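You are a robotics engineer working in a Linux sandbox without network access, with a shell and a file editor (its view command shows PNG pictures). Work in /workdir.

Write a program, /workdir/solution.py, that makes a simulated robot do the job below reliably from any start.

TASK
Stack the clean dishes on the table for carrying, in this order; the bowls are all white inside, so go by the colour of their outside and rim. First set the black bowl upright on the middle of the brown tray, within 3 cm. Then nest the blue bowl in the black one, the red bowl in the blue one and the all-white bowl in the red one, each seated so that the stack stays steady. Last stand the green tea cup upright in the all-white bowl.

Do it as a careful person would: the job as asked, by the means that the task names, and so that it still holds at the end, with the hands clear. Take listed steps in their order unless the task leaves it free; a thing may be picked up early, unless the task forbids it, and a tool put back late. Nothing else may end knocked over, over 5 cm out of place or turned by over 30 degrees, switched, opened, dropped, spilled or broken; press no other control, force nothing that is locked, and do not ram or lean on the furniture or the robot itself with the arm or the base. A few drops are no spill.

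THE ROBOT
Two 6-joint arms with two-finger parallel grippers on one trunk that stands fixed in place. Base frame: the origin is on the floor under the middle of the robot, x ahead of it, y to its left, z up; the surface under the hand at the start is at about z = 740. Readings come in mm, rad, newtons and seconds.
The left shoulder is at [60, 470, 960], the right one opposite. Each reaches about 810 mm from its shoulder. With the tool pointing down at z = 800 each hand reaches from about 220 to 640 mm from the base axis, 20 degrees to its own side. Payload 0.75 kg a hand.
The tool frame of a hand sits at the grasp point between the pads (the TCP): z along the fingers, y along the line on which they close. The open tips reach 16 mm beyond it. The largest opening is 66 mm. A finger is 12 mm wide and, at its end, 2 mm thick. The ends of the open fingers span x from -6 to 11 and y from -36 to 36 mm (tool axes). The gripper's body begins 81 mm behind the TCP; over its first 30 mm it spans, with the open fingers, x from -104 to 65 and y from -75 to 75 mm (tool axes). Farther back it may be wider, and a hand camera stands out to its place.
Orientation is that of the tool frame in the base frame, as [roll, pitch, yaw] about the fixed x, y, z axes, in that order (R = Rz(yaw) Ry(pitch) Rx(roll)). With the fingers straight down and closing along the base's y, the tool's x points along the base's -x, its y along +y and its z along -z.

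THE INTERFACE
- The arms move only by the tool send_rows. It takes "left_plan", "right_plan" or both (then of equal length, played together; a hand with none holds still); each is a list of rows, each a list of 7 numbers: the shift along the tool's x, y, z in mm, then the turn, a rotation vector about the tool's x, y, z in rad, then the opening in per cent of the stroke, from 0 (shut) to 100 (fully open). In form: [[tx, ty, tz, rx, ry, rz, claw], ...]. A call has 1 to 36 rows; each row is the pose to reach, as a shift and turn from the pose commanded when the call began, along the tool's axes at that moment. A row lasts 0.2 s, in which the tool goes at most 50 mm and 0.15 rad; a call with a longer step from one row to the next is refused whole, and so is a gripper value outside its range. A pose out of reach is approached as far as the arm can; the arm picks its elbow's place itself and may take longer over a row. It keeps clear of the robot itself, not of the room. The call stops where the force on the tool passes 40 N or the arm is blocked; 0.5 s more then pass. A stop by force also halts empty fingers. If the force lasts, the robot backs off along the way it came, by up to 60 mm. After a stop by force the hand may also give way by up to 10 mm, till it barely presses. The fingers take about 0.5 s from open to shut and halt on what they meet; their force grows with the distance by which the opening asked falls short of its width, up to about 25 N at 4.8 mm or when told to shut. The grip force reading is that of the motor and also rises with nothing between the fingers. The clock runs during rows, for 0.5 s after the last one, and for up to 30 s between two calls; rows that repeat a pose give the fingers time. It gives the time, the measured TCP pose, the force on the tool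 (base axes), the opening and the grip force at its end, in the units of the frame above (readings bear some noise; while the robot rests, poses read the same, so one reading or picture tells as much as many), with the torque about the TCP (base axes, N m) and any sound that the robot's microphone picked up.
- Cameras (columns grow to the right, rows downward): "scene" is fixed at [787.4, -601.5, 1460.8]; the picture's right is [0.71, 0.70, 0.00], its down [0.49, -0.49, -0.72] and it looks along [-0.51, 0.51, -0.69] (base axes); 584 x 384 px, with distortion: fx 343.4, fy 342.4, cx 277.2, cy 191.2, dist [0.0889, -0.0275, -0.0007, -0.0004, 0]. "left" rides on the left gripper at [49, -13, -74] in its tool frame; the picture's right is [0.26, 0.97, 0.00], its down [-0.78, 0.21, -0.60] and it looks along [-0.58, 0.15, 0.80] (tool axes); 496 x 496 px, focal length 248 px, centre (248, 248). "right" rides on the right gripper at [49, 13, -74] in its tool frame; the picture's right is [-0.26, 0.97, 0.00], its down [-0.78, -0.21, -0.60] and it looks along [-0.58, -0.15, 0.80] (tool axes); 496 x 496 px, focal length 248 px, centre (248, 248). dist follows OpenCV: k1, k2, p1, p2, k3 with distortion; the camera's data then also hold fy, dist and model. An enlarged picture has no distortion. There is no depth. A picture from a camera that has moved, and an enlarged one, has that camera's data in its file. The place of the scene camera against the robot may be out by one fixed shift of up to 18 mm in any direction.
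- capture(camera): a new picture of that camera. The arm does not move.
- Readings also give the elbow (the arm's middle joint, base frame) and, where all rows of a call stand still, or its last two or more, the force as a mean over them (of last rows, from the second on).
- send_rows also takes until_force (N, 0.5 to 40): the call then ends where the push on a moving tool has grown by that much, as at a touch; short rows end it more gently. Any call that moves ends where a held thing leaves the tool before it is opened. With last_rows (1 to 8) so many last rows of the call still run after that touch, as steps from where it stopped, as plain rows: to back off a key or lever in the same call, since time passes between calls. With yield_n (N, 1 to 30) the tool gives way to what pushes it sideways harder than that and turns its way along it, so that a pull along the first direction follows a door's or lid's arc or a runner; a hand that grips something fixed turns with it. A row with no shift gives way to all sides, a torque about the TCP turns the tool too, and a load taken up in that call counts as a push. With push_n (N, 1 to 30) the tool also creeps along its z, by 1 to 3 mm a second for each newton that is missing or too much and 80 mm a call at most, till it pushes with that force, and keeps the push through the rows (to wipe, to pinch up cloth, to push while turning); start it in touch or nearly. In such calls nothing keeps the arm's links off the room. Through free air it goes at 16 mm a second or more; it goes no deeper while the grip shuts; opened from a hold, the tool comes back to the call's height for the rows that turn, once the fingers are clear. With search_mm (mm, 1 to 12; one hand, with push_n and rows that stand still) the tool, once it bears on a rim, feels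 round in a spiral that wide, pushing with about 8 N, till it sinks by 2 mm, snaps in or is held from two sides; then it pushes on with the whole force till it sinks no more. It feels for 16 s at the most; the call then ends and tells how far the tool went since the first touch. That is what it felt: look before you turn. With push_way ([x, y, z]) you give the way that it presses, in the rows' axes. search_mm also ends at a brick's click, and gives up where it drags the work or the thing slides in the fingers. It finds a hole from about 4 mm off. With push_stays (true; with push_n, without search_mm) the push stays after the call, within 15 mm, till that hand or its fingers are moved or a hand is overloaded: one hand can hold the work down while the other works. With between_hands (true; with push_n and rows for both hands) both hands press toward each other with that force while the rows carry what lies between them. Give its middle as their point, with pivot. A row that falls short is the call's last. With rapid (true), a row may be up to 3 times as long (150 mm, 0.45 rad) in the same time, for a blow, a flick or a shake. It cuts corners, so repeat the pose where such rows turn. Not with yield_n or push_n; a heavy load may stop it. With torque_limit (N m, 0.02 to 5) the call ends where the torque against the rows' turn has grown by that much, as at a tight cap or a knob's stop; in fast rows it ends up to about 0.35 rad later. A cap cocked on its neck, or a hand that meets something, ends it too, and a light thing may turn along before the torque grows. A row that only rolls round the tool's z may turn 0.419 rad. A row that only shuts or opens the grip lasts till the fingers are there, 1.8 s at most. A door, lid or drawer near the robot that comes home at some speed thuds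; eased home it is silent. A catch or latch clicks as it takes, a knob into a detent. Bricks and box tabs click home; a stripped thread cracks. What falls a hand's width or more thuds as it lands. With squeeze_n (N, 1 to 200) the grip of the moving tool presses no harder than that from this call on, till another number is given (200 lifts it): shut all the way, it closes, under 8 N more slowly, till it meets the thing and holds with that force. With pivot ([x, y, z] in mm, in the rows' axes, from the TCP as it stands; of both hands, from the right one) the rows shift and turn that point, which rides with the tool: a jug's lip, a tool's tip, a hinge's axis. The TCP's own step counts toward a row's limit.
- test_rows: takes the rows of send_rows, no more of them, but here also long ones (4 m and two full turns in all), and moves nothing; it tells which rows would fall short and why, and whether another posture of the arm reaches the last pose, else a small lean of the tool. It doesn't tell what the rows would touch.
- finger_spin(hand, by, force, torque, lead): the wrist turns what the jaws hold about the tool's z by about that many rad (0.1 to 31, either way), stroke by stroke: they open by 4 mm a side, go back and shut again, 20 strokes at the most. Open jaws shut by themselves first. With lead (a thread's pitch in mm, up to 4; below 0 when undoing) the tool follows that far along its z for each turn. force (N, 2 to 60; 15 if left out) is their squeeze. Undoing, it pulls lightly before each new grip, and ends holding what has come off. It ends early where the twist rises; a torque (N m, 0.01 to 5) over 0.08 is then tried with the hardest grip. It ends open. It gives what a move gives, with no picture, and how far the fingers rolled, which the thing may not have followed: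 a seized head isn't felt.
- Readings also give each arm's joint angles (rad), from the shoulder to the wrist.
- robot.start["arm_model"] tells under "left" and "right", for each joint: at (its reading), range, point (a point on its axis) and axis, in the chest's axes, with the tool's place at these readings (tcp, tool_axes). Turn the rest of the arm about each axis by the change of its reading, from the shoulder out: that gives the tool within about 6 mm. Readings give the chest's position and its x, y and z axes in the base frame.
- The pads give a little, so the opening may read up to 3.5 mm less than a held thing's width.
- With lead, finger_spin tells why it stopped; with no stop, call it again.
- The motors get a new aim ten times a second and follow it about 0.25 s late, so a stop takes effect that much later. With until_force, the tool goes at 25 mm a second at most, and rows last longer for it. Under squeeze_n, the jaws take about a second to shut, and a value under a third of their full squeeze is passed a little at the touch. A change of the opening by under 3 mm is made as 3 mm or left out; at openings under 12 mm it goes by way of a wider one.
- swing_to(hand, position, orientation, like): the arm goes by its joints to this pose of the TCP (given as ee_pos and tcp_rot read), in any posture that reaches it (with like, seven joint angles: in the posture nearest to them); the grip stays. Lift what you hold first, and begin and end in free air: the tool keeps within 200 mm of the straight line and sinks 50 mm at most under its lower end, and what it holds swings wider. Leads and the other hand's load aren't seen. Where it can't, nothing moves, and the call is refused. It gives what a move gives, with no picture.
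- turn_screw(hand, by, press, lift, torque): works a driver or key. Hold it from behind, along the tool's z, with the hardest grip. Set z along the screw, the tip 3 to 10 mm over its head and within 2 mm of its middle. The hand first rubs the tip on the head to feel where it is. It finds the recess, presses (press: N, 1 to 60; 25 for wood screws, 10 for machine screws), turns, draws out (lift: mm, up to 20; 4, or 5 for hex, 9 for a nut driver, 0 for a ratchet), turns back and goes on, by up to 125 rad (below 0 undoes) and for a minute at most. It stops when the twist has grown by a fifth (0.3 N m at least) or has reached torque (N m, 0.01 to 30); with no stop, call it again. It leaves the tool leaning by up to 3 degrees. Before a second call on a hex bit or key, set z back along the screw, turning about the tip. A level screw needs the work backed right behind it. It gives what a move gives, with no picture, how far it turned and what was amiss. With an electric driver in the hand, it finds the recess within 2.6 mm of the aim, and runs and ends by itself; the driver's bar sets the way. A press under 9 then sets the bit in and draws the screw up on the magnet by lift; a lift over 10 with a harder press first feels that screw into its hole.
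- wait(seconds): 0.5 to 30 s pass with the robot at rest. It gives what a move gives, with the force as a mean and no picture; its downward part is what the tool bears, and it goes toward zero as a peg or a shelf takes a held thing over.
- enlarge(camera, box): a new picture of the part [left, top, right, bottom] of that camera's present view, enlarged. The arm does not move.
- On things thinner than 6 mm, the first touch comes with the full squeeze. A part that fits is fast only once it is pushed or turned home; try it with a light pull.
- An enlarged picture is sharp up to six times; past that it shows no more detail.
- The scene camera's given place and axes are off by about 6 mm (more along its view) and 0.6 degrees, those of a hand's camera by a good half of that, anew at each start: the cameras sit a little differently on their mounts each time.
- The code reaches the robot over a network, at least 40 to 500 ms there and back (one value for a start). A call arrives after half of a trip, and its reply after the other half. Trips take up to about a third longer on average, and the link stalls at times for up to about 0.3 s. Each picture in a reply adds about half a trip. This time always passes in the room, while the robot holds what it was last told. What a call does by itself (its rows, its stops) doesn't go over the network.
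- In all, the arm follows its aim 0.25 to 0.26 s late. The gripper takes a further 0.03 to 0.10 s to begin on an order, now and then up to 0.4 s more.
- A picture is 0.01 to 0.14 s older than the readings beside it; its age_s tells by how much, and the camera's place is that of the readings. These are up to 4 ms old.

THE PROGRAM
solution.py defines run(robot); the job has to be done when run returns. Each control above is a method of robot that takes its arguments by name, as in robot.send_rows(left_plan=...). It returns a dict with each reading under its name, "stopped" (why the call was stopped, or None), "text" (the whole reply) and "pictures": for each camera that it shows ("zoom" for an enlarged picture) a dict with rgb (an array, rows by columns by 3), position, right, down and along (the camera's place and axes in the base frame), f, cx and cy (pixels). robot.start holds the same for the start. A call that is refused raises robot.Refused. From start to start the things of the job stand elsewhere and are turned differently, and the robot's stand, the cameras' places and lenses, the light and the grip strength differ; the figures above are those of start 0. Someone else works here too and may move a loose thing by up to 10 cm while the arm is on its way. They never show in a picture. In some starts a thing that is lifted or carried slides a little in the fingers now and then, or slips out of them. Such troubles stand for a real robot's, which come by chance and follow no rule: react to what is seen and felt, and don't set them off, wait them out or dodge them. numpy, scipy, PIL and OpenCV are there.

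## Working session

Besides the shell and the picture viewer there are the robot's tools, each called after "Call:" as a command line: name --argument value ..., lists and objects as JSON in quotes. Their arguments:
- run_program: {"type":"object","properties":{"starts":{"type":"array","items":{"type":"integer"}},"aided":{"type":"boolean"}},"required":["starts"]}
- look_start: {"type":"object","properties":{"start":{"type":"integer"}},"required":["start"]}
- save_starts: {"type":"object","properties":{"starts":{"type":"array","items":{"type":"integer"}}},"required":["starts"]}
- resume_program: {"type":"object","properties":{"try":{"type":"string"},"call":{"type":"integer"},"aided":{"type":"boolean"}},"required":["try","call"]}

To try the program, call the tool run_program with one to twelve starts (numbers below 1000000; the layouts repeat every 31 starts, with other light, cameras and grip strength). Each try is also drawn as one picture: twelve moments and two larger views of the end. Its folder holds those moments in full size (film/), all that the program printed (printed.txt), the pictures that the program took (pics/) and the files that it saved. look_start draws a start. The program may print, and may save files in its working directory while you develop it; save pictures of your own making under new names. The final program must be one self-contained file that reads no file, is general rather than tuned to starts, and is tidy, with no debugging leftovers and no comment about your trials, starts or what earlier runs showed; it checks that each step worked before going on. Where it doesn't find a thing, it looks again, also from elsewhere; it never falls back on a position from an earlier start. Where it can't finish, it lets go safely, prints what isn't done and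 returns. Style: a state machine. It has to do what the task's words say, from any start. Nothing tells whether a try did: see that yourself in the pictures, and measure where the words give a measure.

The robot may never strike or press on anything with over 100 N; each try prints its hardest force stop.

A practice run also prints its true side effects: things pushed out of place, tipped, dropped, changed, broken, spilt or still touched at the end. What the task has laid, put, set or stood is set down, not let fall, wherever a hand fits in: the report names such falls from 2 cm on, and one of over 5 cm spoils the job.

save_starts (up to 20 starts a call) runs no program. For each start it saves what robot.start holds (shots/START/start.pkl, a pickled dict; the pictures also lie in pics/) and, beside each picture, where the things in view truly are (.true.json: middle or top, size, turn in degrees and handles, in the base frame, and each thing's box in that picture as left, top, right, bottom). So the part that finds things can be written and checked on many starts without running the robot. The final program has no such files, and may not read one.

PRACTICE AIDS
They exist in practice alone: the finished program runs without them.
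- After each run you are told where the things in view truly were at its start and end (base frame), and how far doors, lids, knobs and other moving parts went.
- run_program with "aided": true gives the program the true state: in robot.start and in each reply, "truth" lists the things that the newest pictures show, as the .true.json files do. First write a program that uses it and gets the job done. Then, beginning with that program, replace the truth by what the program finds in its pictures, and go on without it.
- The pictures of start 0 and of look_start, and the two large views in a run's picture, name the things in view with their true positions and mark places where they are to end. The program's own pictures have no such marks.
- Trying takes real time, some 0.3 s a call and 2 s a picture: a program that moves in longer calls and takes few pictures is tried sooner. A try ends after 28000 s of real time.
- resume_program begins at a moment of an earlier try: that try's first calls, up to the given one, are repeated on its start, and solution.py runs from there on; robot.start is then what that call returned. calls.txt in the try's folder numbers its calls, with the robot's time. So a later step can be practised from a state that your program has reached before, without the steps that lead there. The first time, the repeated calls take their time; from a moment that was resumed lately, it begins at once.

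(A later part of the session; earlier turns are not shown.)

```bash
cd /workdir && ls && wc -l src/* && cat dev/build.sh && cat src/a_head.py src/b_vision.py
```

```text
dev
pics
runs
shots
solution.py
src
start0
  186 src/a_head.py
  321 src/b_vision.py
  205 src/c_look.py
  241 src/d_arm.py
  272 src/e_grip.py
  490 src/f_job.py
 1715 total
cd /workdir; cat src/a_head.py src/b_vision.py src/c_look.py src/d_arm.py src/e_grip.py src/f_job.py "$@" > solution.py
"""Stack four bowls on the middle of a tray and stand a tea cup in the top one.

Each dish is pinched by its rim.  The hand's own camera guides the grip, and the other
hand's camera watches the dish and the stack while it is lowered.  Lengths are in mm.
"""
from dataclasses import dataclass, replace
from itertools import chain, combinations, product

import cv2
import numpy as np
from scipy.ndimage import gaussian_filter, map_coordinates, maximum_filter
from scipy.optimize import least_squares
from scipy.spatial import ConvexHull
from scipy.spatial.transform import Rotation

UP = np.array([0.0, 0.0, 1.0])
TABLE_Z = 740.0
TABLE_MIDDLE = np.array([480.0, 0.0, TABLE_Z])
TABLE_REACH = 560.0
TRAY_HALF = np.array([148.0, 98.0])
TRAY_HEIGHT = 20.0
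TRAY_FLOOR = 4.5
LEVEL = 0.14                   # the most tilt that a camera may show of an upright dish (rad)
CAN_HEIGHT, CAN_RADIUS = 122.0, 33.0


@dataclass(frozen=True)
class Dish:
    """A round dish: its measures and how it is held."""
    name: str
    colour: str
    height: float = 60.5
    outer: float = 57.9        # radii of the rim
    inner: float = 54.1
    foot: float = 25.0         # radius on which it stands
    steepest: float = 1.15     # tilt at which it can still come to rest (rad)
    lean: float = 0.28         # of the wall below the rim, from upright (rad)
    bite: float = 12.0         # how far the fingertips go below the rim
    leeway: float = 1.2        # by how much they may miss that
    opening: float = 32.0      # of the fingers on their way there
    seat: float = 17.0         # how far the rim stands above that of the bowl which it is set in

    @property
    def is_cup(self):
        return self.colour == "green"

    @property
    def edge(self):
        """Radius of the rim's edge that shows best."""
        return self.outer if self.colour == "white" else self.inner


BLACK = Dish("black bowl", "black")
BLUE = Dish("blue bowl", "blue")
RED = Dish("red bowl", "red")
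WHITE = Dish("all-white bowl", "white")
CUP = Dish("green tea cup", "green", height=74.5, outer=34.8, inner=31.0, foot=28.0, steepest=1.8,
           lean=0.05, bite=17.0, leeway=2.5, opening=42.0, seat=24.5)
CUP_PROFILE = ((0.0, 34.7), (56.5, 31.7), (74.5, 22.0))      # depths below its rim, and its radius there
ORDER = (BLACK, BLUE, RED, WHITE, CUP)


# ---------------------------------------------------------------- geometry

def unit(v):
    return v / np.maximum(np.linalg.norm(v, axis=-1, keepdims=True), 1e-9)


def length(v):
    return float(np.linalg.norm(v))


def apart(a, b):
    """The distance between two points, seen from above."""
    return length((a - b)[:2])


def at_height(point, z):
    return np.r_[point[:2], z]


def turn(vector):
    return cv2.Rodrigues(np.array(vector, float))[0]


def turn_vector(matrix):
    return Rotation.from_matrix(matrix).as_rotvec()


def angle_between(a, b):
    return float(np.arctan2(length(np.cross(a, b)), np.dot(a, b)))


def turn_onto(a, b):
    """The shortest rotation that takes direction a to direction b."""
    return turn(unit(np.cross(a, b)) * angle_between(a, b))


def heading(azimuth):
    return np.array([np.cos(azimuth), np.sin(azimuth), 0.0])


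def azimuth_of(v):
    return float(np.arctan2(v[1], v[0]))


def wrapped(angle):
    return (angle + np.pi) % (2 * np.pi) - np.pi


def spokes(normal, count):
    """Unit vectors evenly round the normal."""
    a = np.linspace(0, 2 * np.pi, count, endpoint=False)
    return np.c_[np.cos(a), np.sin(a), 0 * a] @ turn_onto(UP, normal).T


@dataclass
class Pose:
    pos: np.ndarray
    rot: np.ndarray

    def __matmul__(self, other):
        return Pose(self.pos + self.rot @ other.pos, self.rot @ other.rot)

    def inverse(self):
        return Pose(-self.rot.T @ self.pos, self.rot.T)

    def shifted(self, by):
        return Pose(self.pos + by, self.rot)

    def turned(self, rot, pivot):
        return Pose(pivot + rot @ (self.pos - pivot), rot @ self.rot)


@dataclass
class Rim:
    """A dish's rim: its middle, its axis and the share of it that was seen."""
    centre: np.ndarray
    normal: np.ndarray
    seen: float = 0.0

    @property
    def tilt(self):
        return angle_between(self.normal, UP)

    @property
    def on_edge(self):
        """Whether it stands on edge, as that of a cup on its side does."""
        return abs(self.tilt - np.pi / 2) < 0.3

    def through(self, pose):
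        return Rim(pose.pos + pose.rot @ self.centre, pose.rot @ self.normal, self.seen)

    def shifted(self, by):
        return Rim(self.centre + by, self.normal, self.seen)

    def onto(self, other):
        """The motion that lays this rim on the other."""
        rot = turn_onto(self.normal, other.normal)
        return Pose(other.centre - rot @ self.centre, rot)

    def offset_from(self, other):
        """How far this rim is above the other, its shift aside, and its tilt against it."""
        above = (self.centre - other.centre) @ other.normal
        return above, self.centre - other.centre - above * other.normal, angle_between(self.normal, other.normal)


def cup_on_side(middle, azimuth):
    """The rim of the cup when it lies there with its mouth to that side."""
    return Rim(middle + CUP.height / 2 * heading(azimuth), unit(heading(azimuth) + CUP.lean * UP))


@dataclass
class Tray:
    """The middle of the tray's rim and the heading of its long side."""
    centre: np.ndarray
    yaw: float


@dataclass
class Obstacle:
    """An upright cylinder: the middle of its top and its radius."""
    top: np.ndarray
    radius: float


# ---------------------------------------------------------------- seeing

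OUTLINE_POINTS = 144


def camera_pose(picture):
    u, _, vt = np.linalg.svd([picture["right"], picture["down"], picture["along"]])
    return Pose(np.asarray(picture["position"], float), (u @ vt).T)


class View:
    """A picture with its camera."""

    def __init__(self, picture, shift=0.0):
        gain = np.clip(210 / (np.percentile(picture["rgb"].max(2), 99.5) + 1), 1, 6)
        self.rgb = (gain * picture["rgb"]).astype(np.float32)
        camera = camera_pose(picture)
        self.pos, self.axes = camera.pos + shift, camera.rot.T
        self.focal = np.array([picture["f"], picture.get("fy", picture["f"])])
        self.middle = np.array([picture["cx"], picture["cy"]]) - 0.5
        self.dist = picture.get("dist", np.zeros(5))
        self.size = np.array(self.rgb.shape[1::-1])
        red, green, blue = np.moveaxis(self.rgb, 2, 0)
        self.white = float(np.percentile(self.rgb.min(2), 99.3))
        cast = np.median(self.rgb[self.rgb.min(2) >= self.white], axis=0) / self.white
        bluish = np.maximum(blue / cast[2] - red / cast[0] - 0.06 * self.white, 0)
        self.pale = gaussian_filter(np.maximum(self.rgb.min(2) - 1.5 * bluish, 0), 0.6)
        self.green = gaussian_filter(green - np.maximum(red, blue), 0.8)
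        self.grey = np.clip((self.pale / np.maximum(gaussian_filter(self.rgb.max(2), 0.6), 1) - 0.58) / 0.12, 0, 1)

    def project(self, points):
        d = (points - self.pos) @ self.axes.T
        x, y = np.moveaxis(d[..., :2] / np.maximum(d[..., 2:], 1.0), -1, 0)
        k1, k2, p1, p2, k3 = self.dist
        r2 = np.minimum(x * x + y * y, 2.0)
        s = 1 + r2 * (k1 + r2 * (k2 + r2 * k3))
        bent = np.stack([x * s + 2 * p1 * x * y + p2 * (r2 + 2 * x * x),
                         y * s + 2 * p2 * x * y + p1 * (r2 + 2 * y * y)], -1)
        return bent * self.focal + self.middle

    def scale(self, point):
        """Pixels to a millimetre at that point."""
        return self.focal[0] / max((point - self.pos) @ self.axes[2], 30.0)

    def onto(self, point, z):
        """Where the line of sight through a point meets that height."""
        return self.pos + (point - self.pos) * (z - self.pos[2]) / (point[2] - self.pos[2])

    def shows(self, pixels, margin=0.0):
        return np.all((pixels >= margin) & (pixels <= self.size - 1 - margin), axis=-1)

    def sample(self, image, pixels):
        where = [pixels[..., 1], pixels[..., 0]]
        if image.ndim == 2:
            return map_coordinates(image, where, order=1, mode="nearest")
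        return np.stack([self.sample(image[..., c], pixels) for c in range(image.shape[2])], -1)

    def plane(self, centre, normal, reach, step):
        """A square grid of points on a plane, and where the picture shows them."""
        ticks = np.arange(-round(reach / step), round(reach / step) + 1) * step
        axes = turn_onto(UP, normal)
        points = centre + ticks[:, None, None] * axes[:, 0] + ticks[None, :, None] * axes[:, 1]
        return points, self.project(points)

    def normals(self, points, tangents, outward):
        """Where a curve shows, and its normals there toward the outward side."""
        pixels = self.project(points)
        along = unit(self.project(points + tangents) - pixels)
        across = np.c_[along[:, 1], -along[:, 0]]
        side = np.sum(across * (self.project(points + outward) - pixels), axis=1, keepdims=True)
        return pixels, np.where(side < 0, -across, across)

    def falls(self, image, pixels, normals, window, wanted=None):
        """The steepest fall of the image along each normal: its place and its depth."""
        offsets = np.linspace(-window, window, 2 * int(np.ceil(window * 3)) + 1)
        line = pixels[:, None] + normals[:, None] * offsets[:, None]
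        step = normals[:, None] * 1.1
        fall = self.sample(image, line - step) - self.sample(image, line + step)
        fall *= self.shows(line, 2)
        merit = fall * (1 - 0.25 * (offsets / window) ** 2)
        if wanted is not None:
            merit *= wanted(line)
        best = np.argmax(merit, axis=1)
        rows = np.arange(len(pixels))
        inner = (best > 0) & (best < len(offsets) - 1)
        return line[rows, best], fall[rows, best] * inner


def peaks(score, apart, least, most):
    """Indices of the highest local maxima."""
    found = np.argwhere((score == maximum_filter(score, int(apart))) & (score > least))
    return [tuple(i) for i in sorted(found, key=lambda i: -score[tuple(i)])[:most]]


def ring_mean(image, inner, outer, weight=lambda azimuth: 1.0):
    """The mean of the image over a ring round each pixel."""
    n = int(np.ceil(outer))
    x, y = np.mgrid[-n:n + 1, -n:n + 1]
    ring = np.clip(np.minimum(np.hypot(x, y) - inner, outer - np.hypot(x, y)) + 0.5, 0, 1)
    kernel = ring * weight(np.arctan2(y, x)) / ring.sum()
    return cv2.filter2D(image.astype(np.float32), -1, kernel.astype(np.float32), borderType=cv2.BORDER_CONSTANT)


def edge_directions(flat, shown, faint):
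    """Cosine and sine of twice the direction of the image's slope; they fade where the slope is faint."""
    gx, gy = np.gradient(np.atleast_3d(flat), axis=(0, 1))
    xx, yy, xy = (np.sum(a * b, -1) for a, b in ((gx, gx), (gy, gy), (gx, gy)))
    weight = cv2.erode(shown.astype(np.uint8), np.ones((3, 3))) / (xx + yy + faint)
    return (xx - yy) * weight, 2 * xy * weight


def rim_guesses(view, dish, near, reach, most=6):
    """Rough places, the likeliest first, where a rim like this dish's may lie within reach of near."""
    step = dish.edge / 20
    points, pixels = view.plane(near.centre, near.normal, reach + 1.6 * dish.edge, step)
    shown = view.shows(pixels)
    sizes = np.array([0.82, 0.88, 0.94, 1.0, 1.06, 1.13, 1.2])
    if dish.is_cup:
        green = np.clip((view.sample(view.green, pixels) + 8) / 25, 0, 1) * shown
        scores = [ring_mean(green, r, 1.14 * r) - ring_mean(green, 0.5 * r, 0.92 * r) for r in 20 * sizes]
    else:
        pale = view.sample(view.pale, pixels) / view.white
        white = np.clip((pale - 0.5) / 0.25, 0, 1) * shown
        cos2, sin2 = edge_directions(pale, shown, 0.002)
        scores = []
        for r in 20 * sizes:
            inside, outside = ring_mean(white, 0.75 * r, 0.97 * r), ring_mean(white, 1.03 * r, 1.22 * r)
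            roundness = (ring_mean(cos2, r - 1, r + 1, lambda azimuth: np.cos(2 * azimuth))
                         + ring_mean(sin2, r - 1, r + 1, lambda azimuth: np.sin(2 * azimuth)))
            scores.append(0.4 * (inside - outside) + 0.6 * inside * roundness)
    scores = np.array(scores) * (np.linalg.norm(points - near.centre, axis=-1) <= reach)
    size = sizes[scores.argmax(0)]
    return [Rim(view.pos + (points[i] - view.pos) / size[i], near.normal)
            for i in peaks(scores.max(0), 9, 0.15, most)]


def outer_wall(dish, rim, out):
    """Which way the dish's outside faces below the rim, along these spokes."""
    return out * np.cos(dish.lean) - rim.normal * np.sin(dish.lean)


def rim_edges(view, dish, rim, window):
    """Points round the rim, the edges found near them, their normals and whether each can be the rim's."""
    out = spokes(rim.normal, OUTLINE_POINTS)
    points = rim.centre + dish.edge * out
    pixels, normals = view.normals(points, np.cross(rim.normal, out), out)
    if dish.is_cup:
        edges, fall = view.falls(-view.green, pixels, normals, window)
        return points, edges, normals, (fall > 9) & (view.sample(view.green, edges + 1.5 * normals) > 2)

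    wall = outer_wall(dish, rim, out)
    white = view.white * np.clip(1 - wall[:, 2:], 0.65, 1)        # an inside that faces down lies in shade

    def like_rim(places):
        """White china lies within; or, where that is in shade, it gives way to a much darker glaze."""
        within, beyond = (places + step * normals[:, None] for step in (-2.8, 1.8))
        pale = view.sample(view.pale, within)
        china = np.clip((pale / white - 0.4) / 0.3, 0, 1) * view.sample(view.grey, within)
        glaze = np.clip((0.75 - view.sample(view.pale, beyond) / (pale + 1)) / 0.25, 0, 1) * (pale > 0.3 * white)
        return china if dish.colour == "white" else np.maximum(china, 0.7 * glaze)

    edges, fall = view.falls(view.pale, pixels, normals, window, like_rim)
    good = (fall > 0.07 * view.white) & (like_rim(edges[:, None])[:, 0] > 0.3)
    if dish.colour == "white":
        # Where the white outer wall shows below the rim, its lower outline is the stronger edge.
        facing = np.sum(wall * unit(view.pos - points), axis=1)
        good &= (facing < 0.02) | (facing * 22 * view.scale(rim.centre) > 2 * window + 2)
    return points, edges, normals, good


def body_edges(view, dish, rim, window):
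    """The same for the outline of the cup's whole green body."""
    out = spokes(rim.normal, 48)
    rings = np.vstack([rim.centre - depth * rim.normal + radius * out for depth, radius in CUP_PROFILE])
    corners = ConvexHull(view.project(rings)).vertices
    loop = rings[np.r_[corners, corners[0]]]
    along = np.r_[0, np.cumsum(np.linalg.norm(np.diff(view.project(loop), axis=0), axis=1))]
    stations = np.linspace(0, along[-1], OUTLINE_POINTS, endpoint=False)
    points, ahead = (np.transpose([np.interp(stations + step, along, v) for v in loop.T]) for step in (0, 0.5))
    pixels, normals = view.normals(points, unit(ahead - points), unit(points - points.mean(0)))
    edges, fall = view.falls(view.green, pixels, normals, window)
    inside, outside = (view.sample(view.green, edges + step * normals) for step in (-2.5, 2.5))
    return points, edges, normals, (fall > 9) & (inside > 4) & (outside < 4)


def fit_rim(view, dish, guess, slack=0.2, first=9.0, outline=rim_edges):
    """Fit the dish's outline to the picture; slack is how far its axis may be from the guess's (rad)."""
    rim = guess
    across = spokes(guess.normal, 4)[:2]
    x = np.r_[guess.centre, 0.0, 0.0]
    scale = view.scale(guess.centre) * dish.edge / BLACK.edge

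    def unpack(x):
        return Rim(x[:3], unit(guess.normal + x[3:] @ across))

    def misfit(x):
        motion = rim.onto(unpack(x))
        return np.sum((view.project(points @ motion.rot.T + motion.pos) - edges) * normals, axis=1)[good]

    for window in np.maximum(np.array([first, first, first / 2, 2.5, 1.5, 1.2]) * scale, 2.0):
        rim = unpack(x)
        points, edges, normals, good = outline(view, dish, rim, window)
        if good.mean() < 1 / 8:
            return None
        soft = max(0.15 * window, 0.35)
        x = least_squares(lambda x: np.r_[misfit(x), soft * x[3:] / slack, soft * (x[:3] - guess.centre) / 60],
                          x, loss="cauchy", f_scale=soft, x_scale=[1, 1, 1, 0.02, 0.02], max_nfev=12).x
    return replace(unpack(x), seen=float(np.sum(np.abs(misfit(x)) < max(0.45 * scale, 0.6))) / OUTLINE_POINTS)


def green_patches(view):
    """Where the cup's middle is, if a green patch of the right size in the picture is the cup lying on the table."""
    for patch in cv2.findContours((view.green > 4).astype(np.uint8), cv2.RETR_EXTERNAL, cv2.CHAIN_APPROX_SIMPLE)[0]:
        moments = cv2.moments(cv2.convexHull(patch))
        if moments["m00"] > 100:
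            pixel = np.array([moments["m10"], moments["m01"]]) / moments["m00"]
            sight = np.r_[(pixel - view.middle) / view.focal, 1.0] @ view.axes
            middle = view.onto(view.pos + sight, TABLE_Z + CUP.inner)
            if sight[2] < -0.2 and 0.6 < moments["m00"] / (CUP.height * view.scale(middle)) ** 2 < 1.7:
                yield middle


def rim_colours(view, dish, rim):
    """Colours on a bowl's rim and just beyond it, where its outside is hidden, against its white inside."""
    out = spokes(rim.normal, 72)
    hidden_wall = np.sum(outer_wall(dish, rim, out) * (view.pos - rim.centre - dish.edge * out), axis=1) < 0
    out = out[hidden_wall & view.shows(view.project(rim.centre + 64 * out), 1)]
    inside, band, beyond = (view.sample(view.rgb, view.project(rim.centre + (dish.edge + r) * out))
                            for r in (-4.0, 1.8, 6.5))
    clear = inside.min(1) > 0.5 * view.white
    if clear.sum() < 6:
        return None
    white = np.median(inside[clear], axis=0)
    return band[clear] / white, beyond[clear] / white


def tray_guesses(view, centre, reach, most=3):
    """Places where four straight edges form the tray's rectangle, the likeliest first."""
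    step = 3.0
    points, pixels = view.plane(centre, UP, reach + 190, step)
    blur = max(0.4 * step * view.scale(centre), 0.5)
    flat = view.sample(gaussian_filter(np.log(view.rgb + 25), (blur, blur, 0)), pixels)
    cos2, sin2 = (gaussian_filter(v, 1.2) for v in edge_directions(flat, view.shows(pixels), 0.006))
    size = flat.shape[0]
    middle = (size - 1) / 2
    long, short = (int(round(v / step)) for v in TRAY_HALF)
    yaws = np.radians(np.arange(0, 180, 3))
    scores = []
    for yaw in yaws:
        warp = cv2.getRotationMatrix2D((middle, middle), -np.degrees(yaw), 1)
        aligned = cv2.warpAffine(cos2 * np.cos(2 * yaw) + sin2 * np.sin(2 * yaw), warp, (size, size))
        ends = np.sqrt(np.maximum(cv2.blur(aligned, (2 * short - 5, 1)), 0) + 0.02)
        sides = np.sqrt(np.maximum(cv2.blur(-aligned, (1, 2 * long - 5)), 0) + 0.02)
        score = (np.roll(ends, long, 0) + np.roll(ends, -long, 0) + np.roll(sides, short, 1) + np.roll(sides, -short, 1)) / 4
        scores.append(cv2.warpAffine(score, warp, (size, size), flags=cv2.INTER_LINEAR | cv2.WARP_INVERSE_MAP))
    scores = np.array(scores)
    brown = (flat[..., 0] > flat[..., 1] + 0.03) & (flat[..., 0] > np.log(110))
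    allowed = (np.linalg.norm(points - centre, axis=-1) <= reach) & (ring_mean(brown, -1, short - 3) > 0.3)
    best = scores.max(0) * allowed
    return [Tray(points[i], yaws[scores[(slice(None), *i)].argmax()]) for i in peaks(best, 15, 0.4, most)]


def tray_side_scores(view, tray, side, offsets):
    """How well the rim fits at each offset of one side.

    The rim's top is lighter than the brown wall that shows below it, and the foot of an inner wall gleams.
    """
    out, along = heading(tray.yaw + side * np.pi / 2), heading(tray.yaw + (side + 1) * np.pi / 2)
    middle = tray.centre + TRAY_HALF[side % 2] * out
    stations = np.linspace(-1, 1, 25) * (TRAY_HALF[1 - side % 2] - 15)
    line = middle + stations[:, None, None] * along + offsets[None, :, None] * out
    toward = view.pos - middle
    slant = toward @ out / toward[2]
    width = max(4.0, 1.5 / view.scale(middle))

    def shade(offset):
        return np.log(view.sample(view.rgb, view.project(line + offset * out)) + 20)

    wall = shade(width if slant > -0.15 else -width)
    merit = np.clip((shade(0) - wall).mean(-1) / 0.25, -0.5, 1)
    if slant <= -0.15:
        foot = 11.5 * slant - 6.5
        gleam = shade(foot) - (shade(foot - width) + shade(foot + width)) / 2
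        merit = 0.75 * merit + 0.4 * np.clip(gleam.mean(-1) / 0.2, -0.5, 1)
    brown = np.clip((wall[..., 0] - wall[..., 2] - 0.3) / 0.35, 0, 1)
    return gaussian_filter(np.mean(merit * brown * view.shows(view.project(line), 2), axis=0), 0.8)


def fit_tray(view, guess, slack):
    """Move the guess onto the tray's rim, whose size may seem off by slack; gives the tray and its score."""
    offsets = np.arange(-24.0, 24.1)
    stretch = 0.2 * ((offsets[:, None] + offsets) / slack) ** 2
    best, best_score = guess, 0.0
    for yaw in guess.yaw + np.radians(np.arange(-4.5, 4.6, 0.75)):
        sides = [tray_side_scores(view, Tray(guess.centre, yaw), side, offsets) for side in range(4)]
        sides = [np.sqrt(np.maximum(s, 0) + 0.02) for s in sides]
        centre, score = guess.centre, 0.0
        for side in (0, 1):
            pair = sides[side][:, None] + sides[side + 2] - stretch
            i, j = np.unravel_index(pair.argmax(), pair.shape)
            centre = centre + heading(yaw + side * np.pi / 2) * (offsets[i] - offsets[j]) / 2
            score += pair[i, j] / 4
        if score > best_score:
            best, best_score = Tray(centre, yaw), score
    return best, best_score


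def green_cans(view, cup):
    """Tall green things on the table, other than the cup at that rim."""
    green = (view.green > 6).astype(np.uint8)
    if cup is not None:
        for depth in np.linspace(0, CUP.height, 5):
            centre = cup.centre - depth * cup.normal
            cv2.circle(green, np.round(view.project(centre)).astype(int).tolist(), int(48 * view.scale(centre)), 0, -1)
    green = gaussian_filter(green.astype(np.float32), 10 * view.scale(TABLE_MIDDLE))
    points, _ = view.plane(TABLE_MIDDLE, UP, TABLE_REACH, 8.0)
    pixels = view.project(points + np.linspace(-5, CAN_HEIGHT - 20, 8)[:, None, None, None] * UP)
    score = np.mean(view.sample(green, pixels) * view.shows(pixels), axis=0)
    return [Obstacle(points[i] + CAN_HEIGHT * UP, CAN_RADIUS + 12) for i in peaks(score, 15, 0.25, 1)]
```

```bash
cd /workdir && cat src/c_look.py src/d_arm.py
```

```text
def bowl_colour(view, dish, rim):
    """The colour of the bowl whose rim was fitted as this dish's; None where it can't be told."""
    colours = rim_colours(view, dish, rim)
    if colours is None:
        return None
    band, beyond = colours
    red, green, blue = np.median(band, axis=0)
    if np.percentile(np.abs(band - beyond).max(1), 40) < 0.09:
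        return "white"
    if blue > 0.62 and blue > 1.08 * red:
        return "blue"
    if red > 0.72 and green < 0.68 * red and blue > 0.65 * green:
        return "red"
    if red < 0.68 and green < 1.15 * red:
        return "black"
    return None


def rims_near(view, dish, near, reach, slack, least, height):
    """Rims of this dish's size within reach of near, and within height of its plane."""
    for guess in [near] + rim_guesses(view, dish, near, reach, 4):
        rim = fit_rim(view, dish, guess, slack)
        if rim is not None and least / 2 < rim.seen < 0.85:
            rim = max(rim, fit_rim(view, dish, rim, slack, 6.0) or rim, key=lambda rim: rim.seen)
        if rim is not None and rim.seen >= least:
            above, aside, tilt = rim.offset_from(near)
            if abs(above) < height and length(aside) < 1.3 * reach and tilt < 2.5 * slack + 0.05:
                yield rim


def most_seen(rims):
    best = None
    for rim in rims:
        if best is None or rim.seen > best.seen:
            best = rim
        if best.seen > 0.7:
            break
    return best


def has_colour(view, dish, rim):
    return dish.is_cup or bowl_colour(view, dish, rim) == dish.colour


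def can_rest(dish, rim):
    """Whether the dish can lie so, on the table or on what stands there."""
    lowest = rim.centre[2] - dish.height * np.cos(rim.tilt) - dish.foot * np.sin(rim.tilt)
    return rim.tilt < dish.steepest and -25 < lowest - TABLE_Z < 120


def find_rim(view, dish, near, reach, height, slack=0.2, least=0.55):
    """The rim of the dish of this colour within reach of near; else None."""
    rims = rims_near(view, dish, near, reach, slack, least, height)
    return most_seen(rim for rim in rims if has_colour(view, dish, rim))


def lying_cup(view, azimuths, least, guesses=()):
    """The cup on its side, with its mouth to about one of those sides, by the outline of its body; else None."""
    guesses = chain(guesses, (cup_on_side(middle, azimuth) for middle in green_patches(view) for azimuth in azimuths))
    fits = (fit_rim(view, CUP, guess, 0.3, 16.0, body_edges) for guess in guesses)
    return most_seen(rim for rim in fits if rim is not None and rim.seen > least and rim.on_edge)


def lying_rims(view, dish, point, reach):
    """The ways in which the dish may lie near a point, at any tilt: one picture of a circle often allows two."""
    cup = lying_cup(view, np.arange(8) * np.pi / 4, 0.65) if dish.is_cup else None
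    if cup is not None:
        return [cup_on_side(view.onto(cup.centre - CUP.height / 2 * cup.normal, TABLE_Z + CUP.outer), azimuth_of(cup.normal))]
    normals = [turn(tilt * heading(azimuth)) @ UP for tilt in np.arange(0, dish.steepest, 0.39)
               for azimuth in np.linspace(0, 2 * np.pi, 1 + int(14 * np.sin(tilt)), endpoint=False)]
    guesses = (guess for normal in normals if normal @ unit(view.pos - point) > 0.3
               for guess in rim_guesses(view, dish, Rim(point, normal), reach, 3))
    fits = (fit_rim(view, dish, guess, 0.5) for guess in guesses)
    best = most_seen(rim for rim in fits if rim is not None and rim.seen > 0.55 and has_colour(view, dish, rim))
    if best is None:
        return []
    sight = unit(view.pos - best.centre)
    twins = [fit_rim(view, dish, Rim(best.centre, normal), 0.5)
             for normal in (best.normal, 2 * (best.normal @ sight) * sight - best.normal)]
    return [rim for rim in twins if rim is not None and rim.seen > 0.45 and can_rest(dish, rim)]


def follow_rim(view, dish, near, reach, least):
    """The rim of a dish that is known to be close to near, and may be mostly hidden; else None."""
    if near.on_edge and dish.is_cup and near.normal @ unit(view.pos - near.centre) < 0.4:
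        return lying_cup(view, [azimuth_of(near.normal)], least, [near])
    return most_seen(rims_near(view, dish, near, reach, 0.2, least, reach))


def still_there(view, dish, rim):
    """Whether part of this rim still shows at its place."""
    points, edges, _, good = rim_edges(view, dish, rim, 5 * view.scale(rim.centre))
    return np.mean(good & (np.linalg.norm(edges - view.project(points), axis=1) < 2.5 * view.scale(rim.centre))) > 0.2


# Outline of the open fingers' ends in the left hand's tool frame; the right hand is its mirror image.
FINGER_OUTLINES = np.array([
    [[-11.5, -36.2, -19.4], [-0.7, -33.4, 16.0], [9.7, -33.4, 16.0], [15.5, -44.7, -11.5]],
    [[-9.0, 33.0, -17.8], [-0.8, 32.2, 16.0], [9.3, 32.2, 16.0], [13.5, 42.6, -5.4]]])
HAND_CAMERA = np.array([48.7, -12.8, -73.6])


def camera_offset(view, tool, mirror):
    """How far a hand's camera sits from its stated place (tool axes), by the open fingers in its picture."""
    points, tangents, outward = [], [], []
    for outline in FINGER_OUTLINES * [1, mirror, 1]:
        for k, shares in enumerate((np.linspace(0, 0.95, 18), np.linspace(0.2, 0.75, 6), np.linspace(0.05, 1, 18))):
            along = unit(outline[k + 1] - outline[k])
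            for share in shares:
                points.append(outline[k] + share * (outline[k + 1] - outline[k]))
                tangents.append(along)
                outward.append(unit(points[-1] - outline.mean(0)))
    points = np.array(points) @ tool.rot.T + tool.pos
    _, normals = view.normals(points, np.array(tangents) @ tool.rot.T, np.array(outward) @ tool.rot.T)
    dark = -gaussian_filter(np.log(view.rgb.max(2) + 12), 0.7)

    def outline_at(offsets):
        return view.project(points - (offsets @ tool.rot.T)[..., None, :])

    ticks = np.arange(-9.0, 9.1, 1.0)
    grid = np.stack(np.meshgrid(ticks, ticks, ticks), -1).reshape(-1, 3)
    pixels = outline_at(grid)
    contrast = view.sample(dark, pixels - 3 * normals) - view.sample(dark, pixels + 3 * normals)
    offset = grid[np.clip(contrast, 0, 0.7).sum(1).argmax()]
    for window in (4.0, 2.5):
        edges, fall = view.falls(dark, outline_at(offset), normals, window)

        def misfit(offset):
            return np.sum((outline_at(offset) - edges) * normals, axis=1)[fall > 0.2]

        if np.mean(fall > 0.2) < 0.6:
            return None
        offset = least_squares(misfit, offset, loss="cauchy", f_scale=0.6).x
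    return offset if np.sum(np.abs(misfit(offset)) < 1.0) > 0.65 * len(points) else None


class Eye:
    """A camera, and the searches that are made with it."""

    def __init__(self, robot, name):
        self.robot, self.name = robot, name
        self.whole = None

    def view(self, picture):
        raise NotImplementedError

    def look(self):
        self.whole = self.view(self.robot.capture(camera=self.name)["pictures"][self.name])
        return self.whole

    def zoom(self, point, radius):
        """An enlarged view of a ball; the camera must not have moved since the last look."""
        size = self.whole.size
        half = np.clip(1.1 * radius * self.whole.scale(point), size[1] / 12, size[1] / 2) * size / size[1]
        middle = np.clip(self.whole.project(point), half, size - half)
        box = np.round(np.r_[middle - half, middle + half]).astype(int).tolist()
        return self.view(self.robot.enlarge(camera=self.name, box=box)["pictures"]["zoom"])

    def find_dishes(self, dishes):
        """The rims of those of the dishes that the last look shows upright on the table."""
        found = {}
        for model in (BLACK, CUP):
            level = at_height(TABLE_MIDDLE, TABLE_Z + model.height)
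            for guess in rim_guesses(self.whole, model, Rim(level, UP), TABLE_REACH, 7):
                wanted = [dish for dish in dishes if dish.is_cup == model.is_cup and dish not in found]
                if not wanted:
                    break
                near = Rim(self.whole.onto(guess.centre, level[2] + 15), UP)
                view = self.zoom(near.centre, 110)
                for dish in wanted:
                    rim = find_rim(view, dish, near, 70, 60)
                    if rim is not None and rim.tilt < LEVEL and can_rest(dish, rim):
                        found[dish] = rim
                        break
        return found

    def find_tray(self, near=TABLE_MIDDLE, reach=400.0):
        """The tray, if the last look shows it within reach of that point."""
        best, best_score = None, 0.7
        for guess in tray_guesses(self.whole, at_height(near, TABLE_Z + TRAY_HEIGHT), reach):
            tray, score = fit_tray(self.zoom(guess.centre, 190), guess, 6)
            if score > best_score:
                best, best_score = tray, score
            if best_score > 0.8:
                break
        return best


class SceneCamera(Eye):
    def __init__(self, robot):
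        super().__init__(robot, "scene")
        self.shift = np.zeros(3)

    def view(self, picture):
        return View(picture, self.shift)

    def level(self, rims):
        """Correct the camera's height, once, by dishes that stand on the table; gives their rims anew."""
        errors = [TABLE_Z + dish.height - rim.centre[2] for dish, rim in rims.items()]
        change = UP * np.median(errors) if len(errors) >= 3 and not self.shift.any() else 0 * UP
        self.shift = self.shift + change
        self.whole.pos = self.whole.pos + change
        return {dish: rim.shifted(change) for dish, rim in rims.items()}


# ---------------------------------------------------------------- moving

JOINTS = [0, 1, 3, 4, 5, 6]
FULL_OPENING = 66.0
WRIST_REACH = 600.0

# Balls (x, y, z, radius in the tool frame) that amply cover a hand with its camera, and a dish in it.
HAND_HULL = np.array([[0, 0, -5, 42], [0, 0, -55, 56], [49, 0, -74, 35], [-62, 0, -115, 52], [30, 0, -115, 52],
                      [0, 45, -110, 45], [0, -45, -110, 45], [0, 0, -165, 58]], float)
DISH_HULL = np.array([[0, 50, 35, 65], [0, -50, 35, 65]], float)
LINK_RADIUS = 52.0


class Stopped(Exception):
    """A move ended early."""


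class Arm(Eye):
    """One arm with its camera: its kinematics, and moves that make up for the lag of its soft joints."""

    def __init__(self, robot, name, both):
        super().__init__(robot, name)
        self.both = both
        self.mirror = 1 if name == "left" else -1
        model = robot.start["arm_model"][name]
        chest = Pose(np.array(robot.start["chest position"]), np.array(robot.start["chest axes"]).T)
        self.zero = np.array(model["at"])[JOINTS]
        self.limits = np.array(model["range"])[JOINTS]
        self.points = np.array(model["point"])[JOINTS] @ chest.rot.T + chest.pos
        self.axes = unit(np.array(model["axis"])[JOINTS] @ chest.rot.T)
        self.tool = chest @ Pose(np.array(model["tcp"]), Rotation.from_matrix(np.array(model["tool_axes"]).T).as_matrix())
        self.shoulder = self.points[1]
        self.hand_length = length(self.points[4] - self.tool.pos)
        # How far a joint's command is ahead of its reading while it rises, and while it falls.
        self.lag_rising = np.array([5, 11, 12, 4, -8, 9]) * 1e-3
        self.lag_falling = np.array([-3, -22, -5, -6, -20, -2]) * 1e-3
        self.opening = FULL_OPENING
        self.camera_offset = None
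        self.read(robot.start)
        self.command = self.slack_command()
        picture = robot.start["pictures"][name]
        self.camera_axes = self.pose.rot.T @ camera_pose(picture).rot
        self.camera_offset = camera_offset(self.view(picture), self.pose, self.mirror)

    def read(self, reply):
        self.joints = np.array(reply[self.name + "_joint angles"])[JOINTS]
        self.pose = Pose(np.array(reply[self.name + "_ee_pos"]),
                         Rotation.from_euler("xyz", reply[self.name + "_tcp_rot"]).as_matrix())
        self.gap = reply[self.name + "_finger_gap"]

    @property
    def holds(self):
        return self.opening == 0 and self.gap > 2.0

    @property
    def other(self):
        return self.both[1 - self.both.index(self)]

    def slack_command(self):
        """The command under which the arm stays where it is and presses on nothing."""
        return self.joints + (self.lag_rising + self.lag_falling) / 2

    def forward(self, joints):
        """The tool's pose, and each joint's place and axis."""
        link, places, axes = Pose(np.zeros(3), np.eye(3)), [], []
        for point, axis, angle in zip(self.points, self.axes, joints - self.zero):
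            places.append(link.pos + link.rot @ point)
            axes.append(link.rot @ axis)
            rot = turn(axis * angle)
            link = link @ Pose(point - rot @ point, rot)
        return link @ self.tool, np.array(places), np.array(axes)

    def solve(self, pose, seed):
        """The joint angles nearest to seed for a pose, and how far they miss it."""
        joints = np.array(seed, float)
        for _ in range(30):
            now, places, axes = self.forward(joints)
            error = np.r_[pose.pos - now.pos, 200 * turn_vector(pose.rot @ now.rot.T)]
            if length(error) < 0.03:
                break
            jacobian = np.vstack([np.cross(axes, now.pos - places).T, 200 * axes.T])
            step = np.linalg.solve(jacobian.T @ jacobian + 30 * np.eye(6), jacobian.T @ error)
            joints += step * min(1.0, 0.5 / np.abs(step).max())
            joints[2] = max(joints[2], 0.2)
        return joints, length(error)

    def wrist(self, pose):
        """The way from the shoulder to the wrist when the tool has this pose."""
        return pose.pos - self.hand_length * pose.rot[:, 2] - self.shoulder

    def drawn_in(self, pose):
        """The pose, brought so far toward the shoulder that an arm at full stretch is stretched no more."""
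        wrist, longest = self.wrist(pose), np.clip(length(self.wrist(self.pose)), WRIST_REACH - 35, WRIST_REACH - 5)
        excess = length(wrist[:2]) - np.sqrt(max(longest ** 2 - wrist[2] ** 2, 0))
        return pose.shifted(-max(excess, 0) * heading(azimuth_of(wrist)))

    def posture_near(self, pose):
        """Joint angles, with the elbow up, that come as near to a pose as can be."""
        swing = wrapped(azimuth_of(self.wrist(pose)) - azimuth_of(self.points[4] - self.shoulder))
        seed = np.array([self.zero[0] + swing * np.sign(self.axes[0, 2]), 0.4, 1.2, 0.0, 1.4, 0.0])
        now, _, axes = self.forward(seed)
        seed[5] = np.arctan2(np.cross(now.rot[:, 0], pose.rot[:, 0]) @ axes[5], now.rot[:, 0] @ pose.rot[:, 0])
        joints = self.solve(pose, seed)[0]
        joints[5] = wrapped(joints[5])
        return joints

    def posture(self, pose):
        """Joint angles for a pose, with room to spare in every joint; else None."""
        if length(self.wrist(pose)) > WRIST_REACH:
            return None
        joints = self.posture_near(pose)
        reached = length(self.forward(joints)[0].pos - pose.pos) < 0.5
        roomy = np.all((joints > self.limits[:, 0] + 0.08) & (joints < self.limits[:, 1] - 0.08))
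        return joints if reached and roomy and joints[4] > 0.3 and abs(joints[3]) < 1.5 else None

    def hull(self, joints, loaded):
        """Balls that cover the forearm and the hand in that posture."""
        pose, places, _ = self.forward(joints)
        hand = np.vstack([HAND_HULL, DISH_HULL]) if loaded else HAND_HULL
        forearm = np.linspace(places[2], places[4], 7)
        return np.r_[np.c_[hand[:, :3] @ pose.rot.T + pose.pos, hand[:, 3]], np.c_[forearm, np.full(7, LINK_RADIUS)]]

    def room(self, way, others_joints=None, loaded=False):
        """The least room between this arm, in these postures, and the other arm."""
        other = self.other.hull(self.other.joints if others_joints is None else others_joints, self.other.holds)
        own = np.vstack([self.hull(joints, loaded or self.holds) for joints in way])
        return float(np.min(np.linalg.norm(own[:, None, :3] - other[:, :3], axis=-1) - own[:, 3:] - other[:, 3]))

    def send(self, commands, opening):
        """Send joint commands as rows."""
        poses = [self.forward(self.command)[0]]
        for joints in commands:
            poses += path_between(poses[-1], self.forward(joints)[0], 47.0, 0.14)
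        self.opening = opening
        for first in range(0, len(poses) - 1, 36):
            start = poses[first].inverse()
            rows = [[*(start @ pose).pos, *turn_vector((start @ pose).rot), 100 * opening / FULL_OPENING]
                    for pose in poses[first + 1:first + 37]]
            reply = self.robot.send_rows(**{self.name + "_plan": np.round(rows, 5).tolist()})
            for arm in self.both:
                arm.read(reply)
            if reply["stopped"]:
                self.command = self.slack_command()
                raise Stopped(reply["stopped"])
        self.command = np.array(commands[-1])

    def follow(self, way, opening=None, free=True):
        """Go through these joint angles, one a row, and come to rest; a move in free air shows the lags anew."""
        if self.room(way) < min(10.0, self.room([self.joints]) - 3):
            raise Stopped("the other arm is in the way")
        before, reached, command = self.joints, self.joints.copy(), self.command.copy()
        commands, last_way = [], np.zeros(6)
        for joints in way:
            moving = np.abs(joints - reached) > 0.0015
            moving |= (joints - reached) * last_way > 0
            last_way = np.where(moving, np.sign(joints - reached), last_way)
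            command = np.where(moving, joints + np.where(last_way > 0, self.lag_rising, self.lag_falling), command)
            reached = np.where(moving, joints, reached)
            commands.append(command)
        self.send(commands + commands[-1:] * 2, self.opening if opening is None else opening)
        if not free:
            return
        lag = self.command - self.joints
        driven = (self.joints - before) * last_way > 0.0025
        rose, fell = (driven & (last_way > 0)) | (lag > self.lag_rising), (driven & (last_way < 0)) | (lag < self.lag_falling)
        self.lag_rising = np.where(rose, lag, np.maximum(self.lag_rising, lag + 0.006 * fell))
        self.lag_falling = np.where(fell, lag, np.minimum(self.lag_falling, lag - 0.006 * rose))

    def glide(self, poses, opening=None, free=True):
        """Go through these poses, one a row."""
        here = self.forward(self.joints)[0]
        correction = self.pose.inverse() @ here
        way = [self.joints]
        for pose in poses:
            joints, miss = self.solve(pose @ correction, way[-1])
            if miss > 8:
                raise Stopped("out of reach")
            way.append(np.clip(joints, self.limits[:, 0] + 0.02, self.limits[:, 1] - 0.02))
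        self.follow(way[1:], opening, free)

    def move(self, pose, opening=None, step=12.0, free=True):
        """Go straight to a pose."""
        self.glide(path_between(self.pose, pose, step, 0.05), opening, free)

    def swing(self, joints, opening):
        """Go by the joints to a posture, through free air, unless the arm is there."""
        if np.abs(joints - self.joints).max() < 0.06 and opening == self.opening:
            return
        poses = [self.forward(between)[0] for between in np.linspace(self.joints, joints, 13)]
        rows = sum(max(length(b.pos - a.pos) / 32, length(turn_vector(b.rot @ a.rot.T)) / 0.1) for a, b in zip(poses, poses[1:]))
        self.follow([self.joints + s * (joints - self.joints) for s in eased(rows)], opening)

    def set_fingers(self, opening):
        self.send([self.command] * 5, opening)

    def relax(self):
        self.send([self.slack_command()] * 2, self.opening)

    def sink(self, most):
        """Go down in short steps, by most at the farthest; tells whether something stopped the hand."""
        start, heights = self.pose, []
        for depth in np.linspace(0, most, int(np.ceil(most / 4)) + 1)[1:]:
            self.move(start.shifted(-depth * UP), free=False)
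            heights.append(self.pose.pos[2])
            if len(heights) > 2 and heights[-3] - heights[-1] < 3.2:
                return True
        return False

    def view(self, picture):
        """A picture of this hand's camera, from where the camera truly sits on the hand."""
        place = HAND_CAMERA * [1, self.mirror, 1] + (0 if self.camera_offset is None else self.camera_offset)
        camera = self.pose @ Pose(place, self.camera_axes)
        right, down, along = camera.rot.T
        return View(dict(picture, position=camera.pos, right=right, down=down, along=along))

    def look(self):
        """A new picture; open fingers in it show where the camera sits, if that isn't known yet."""
        view = super().look()
        if self.camera_offset is None and self.gap > FULL_OPENING - 1:
            self.camera_offset = camera_offset(view, self.pose, self.mirror)
            if self.camera_offset is not None:
                view.pos = view.pos + self.pose.rot @ self.camera_offset
        return view


def eased(rows):
    """Shares of a way of so many rows at full speed, with a soft start and end."""
    count = int(np.ceil(rows)) + 3
    speed = np.minimum(np.minimum(np.arange(1, count + 1), np.arange(count, 0, -1)), 4)
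    return np.cumsum(speed) / speed.sum()


def blend(a, b, share):
    return Pose(a.pos + share * (b.pos - a.pos), turn(share * turn_vector(b.rot @ a.rot.T)) @ a.rot)


def path_between(a, b, step, angle):
    count = max(1, int(np.ceil(max(length(b.pos - a.pos) / step, length(turn_vector(b.rot @ a.rot.T)) / angle))))
    return [blend(a, b, k / count) for k in range(1, count + 1)]
```

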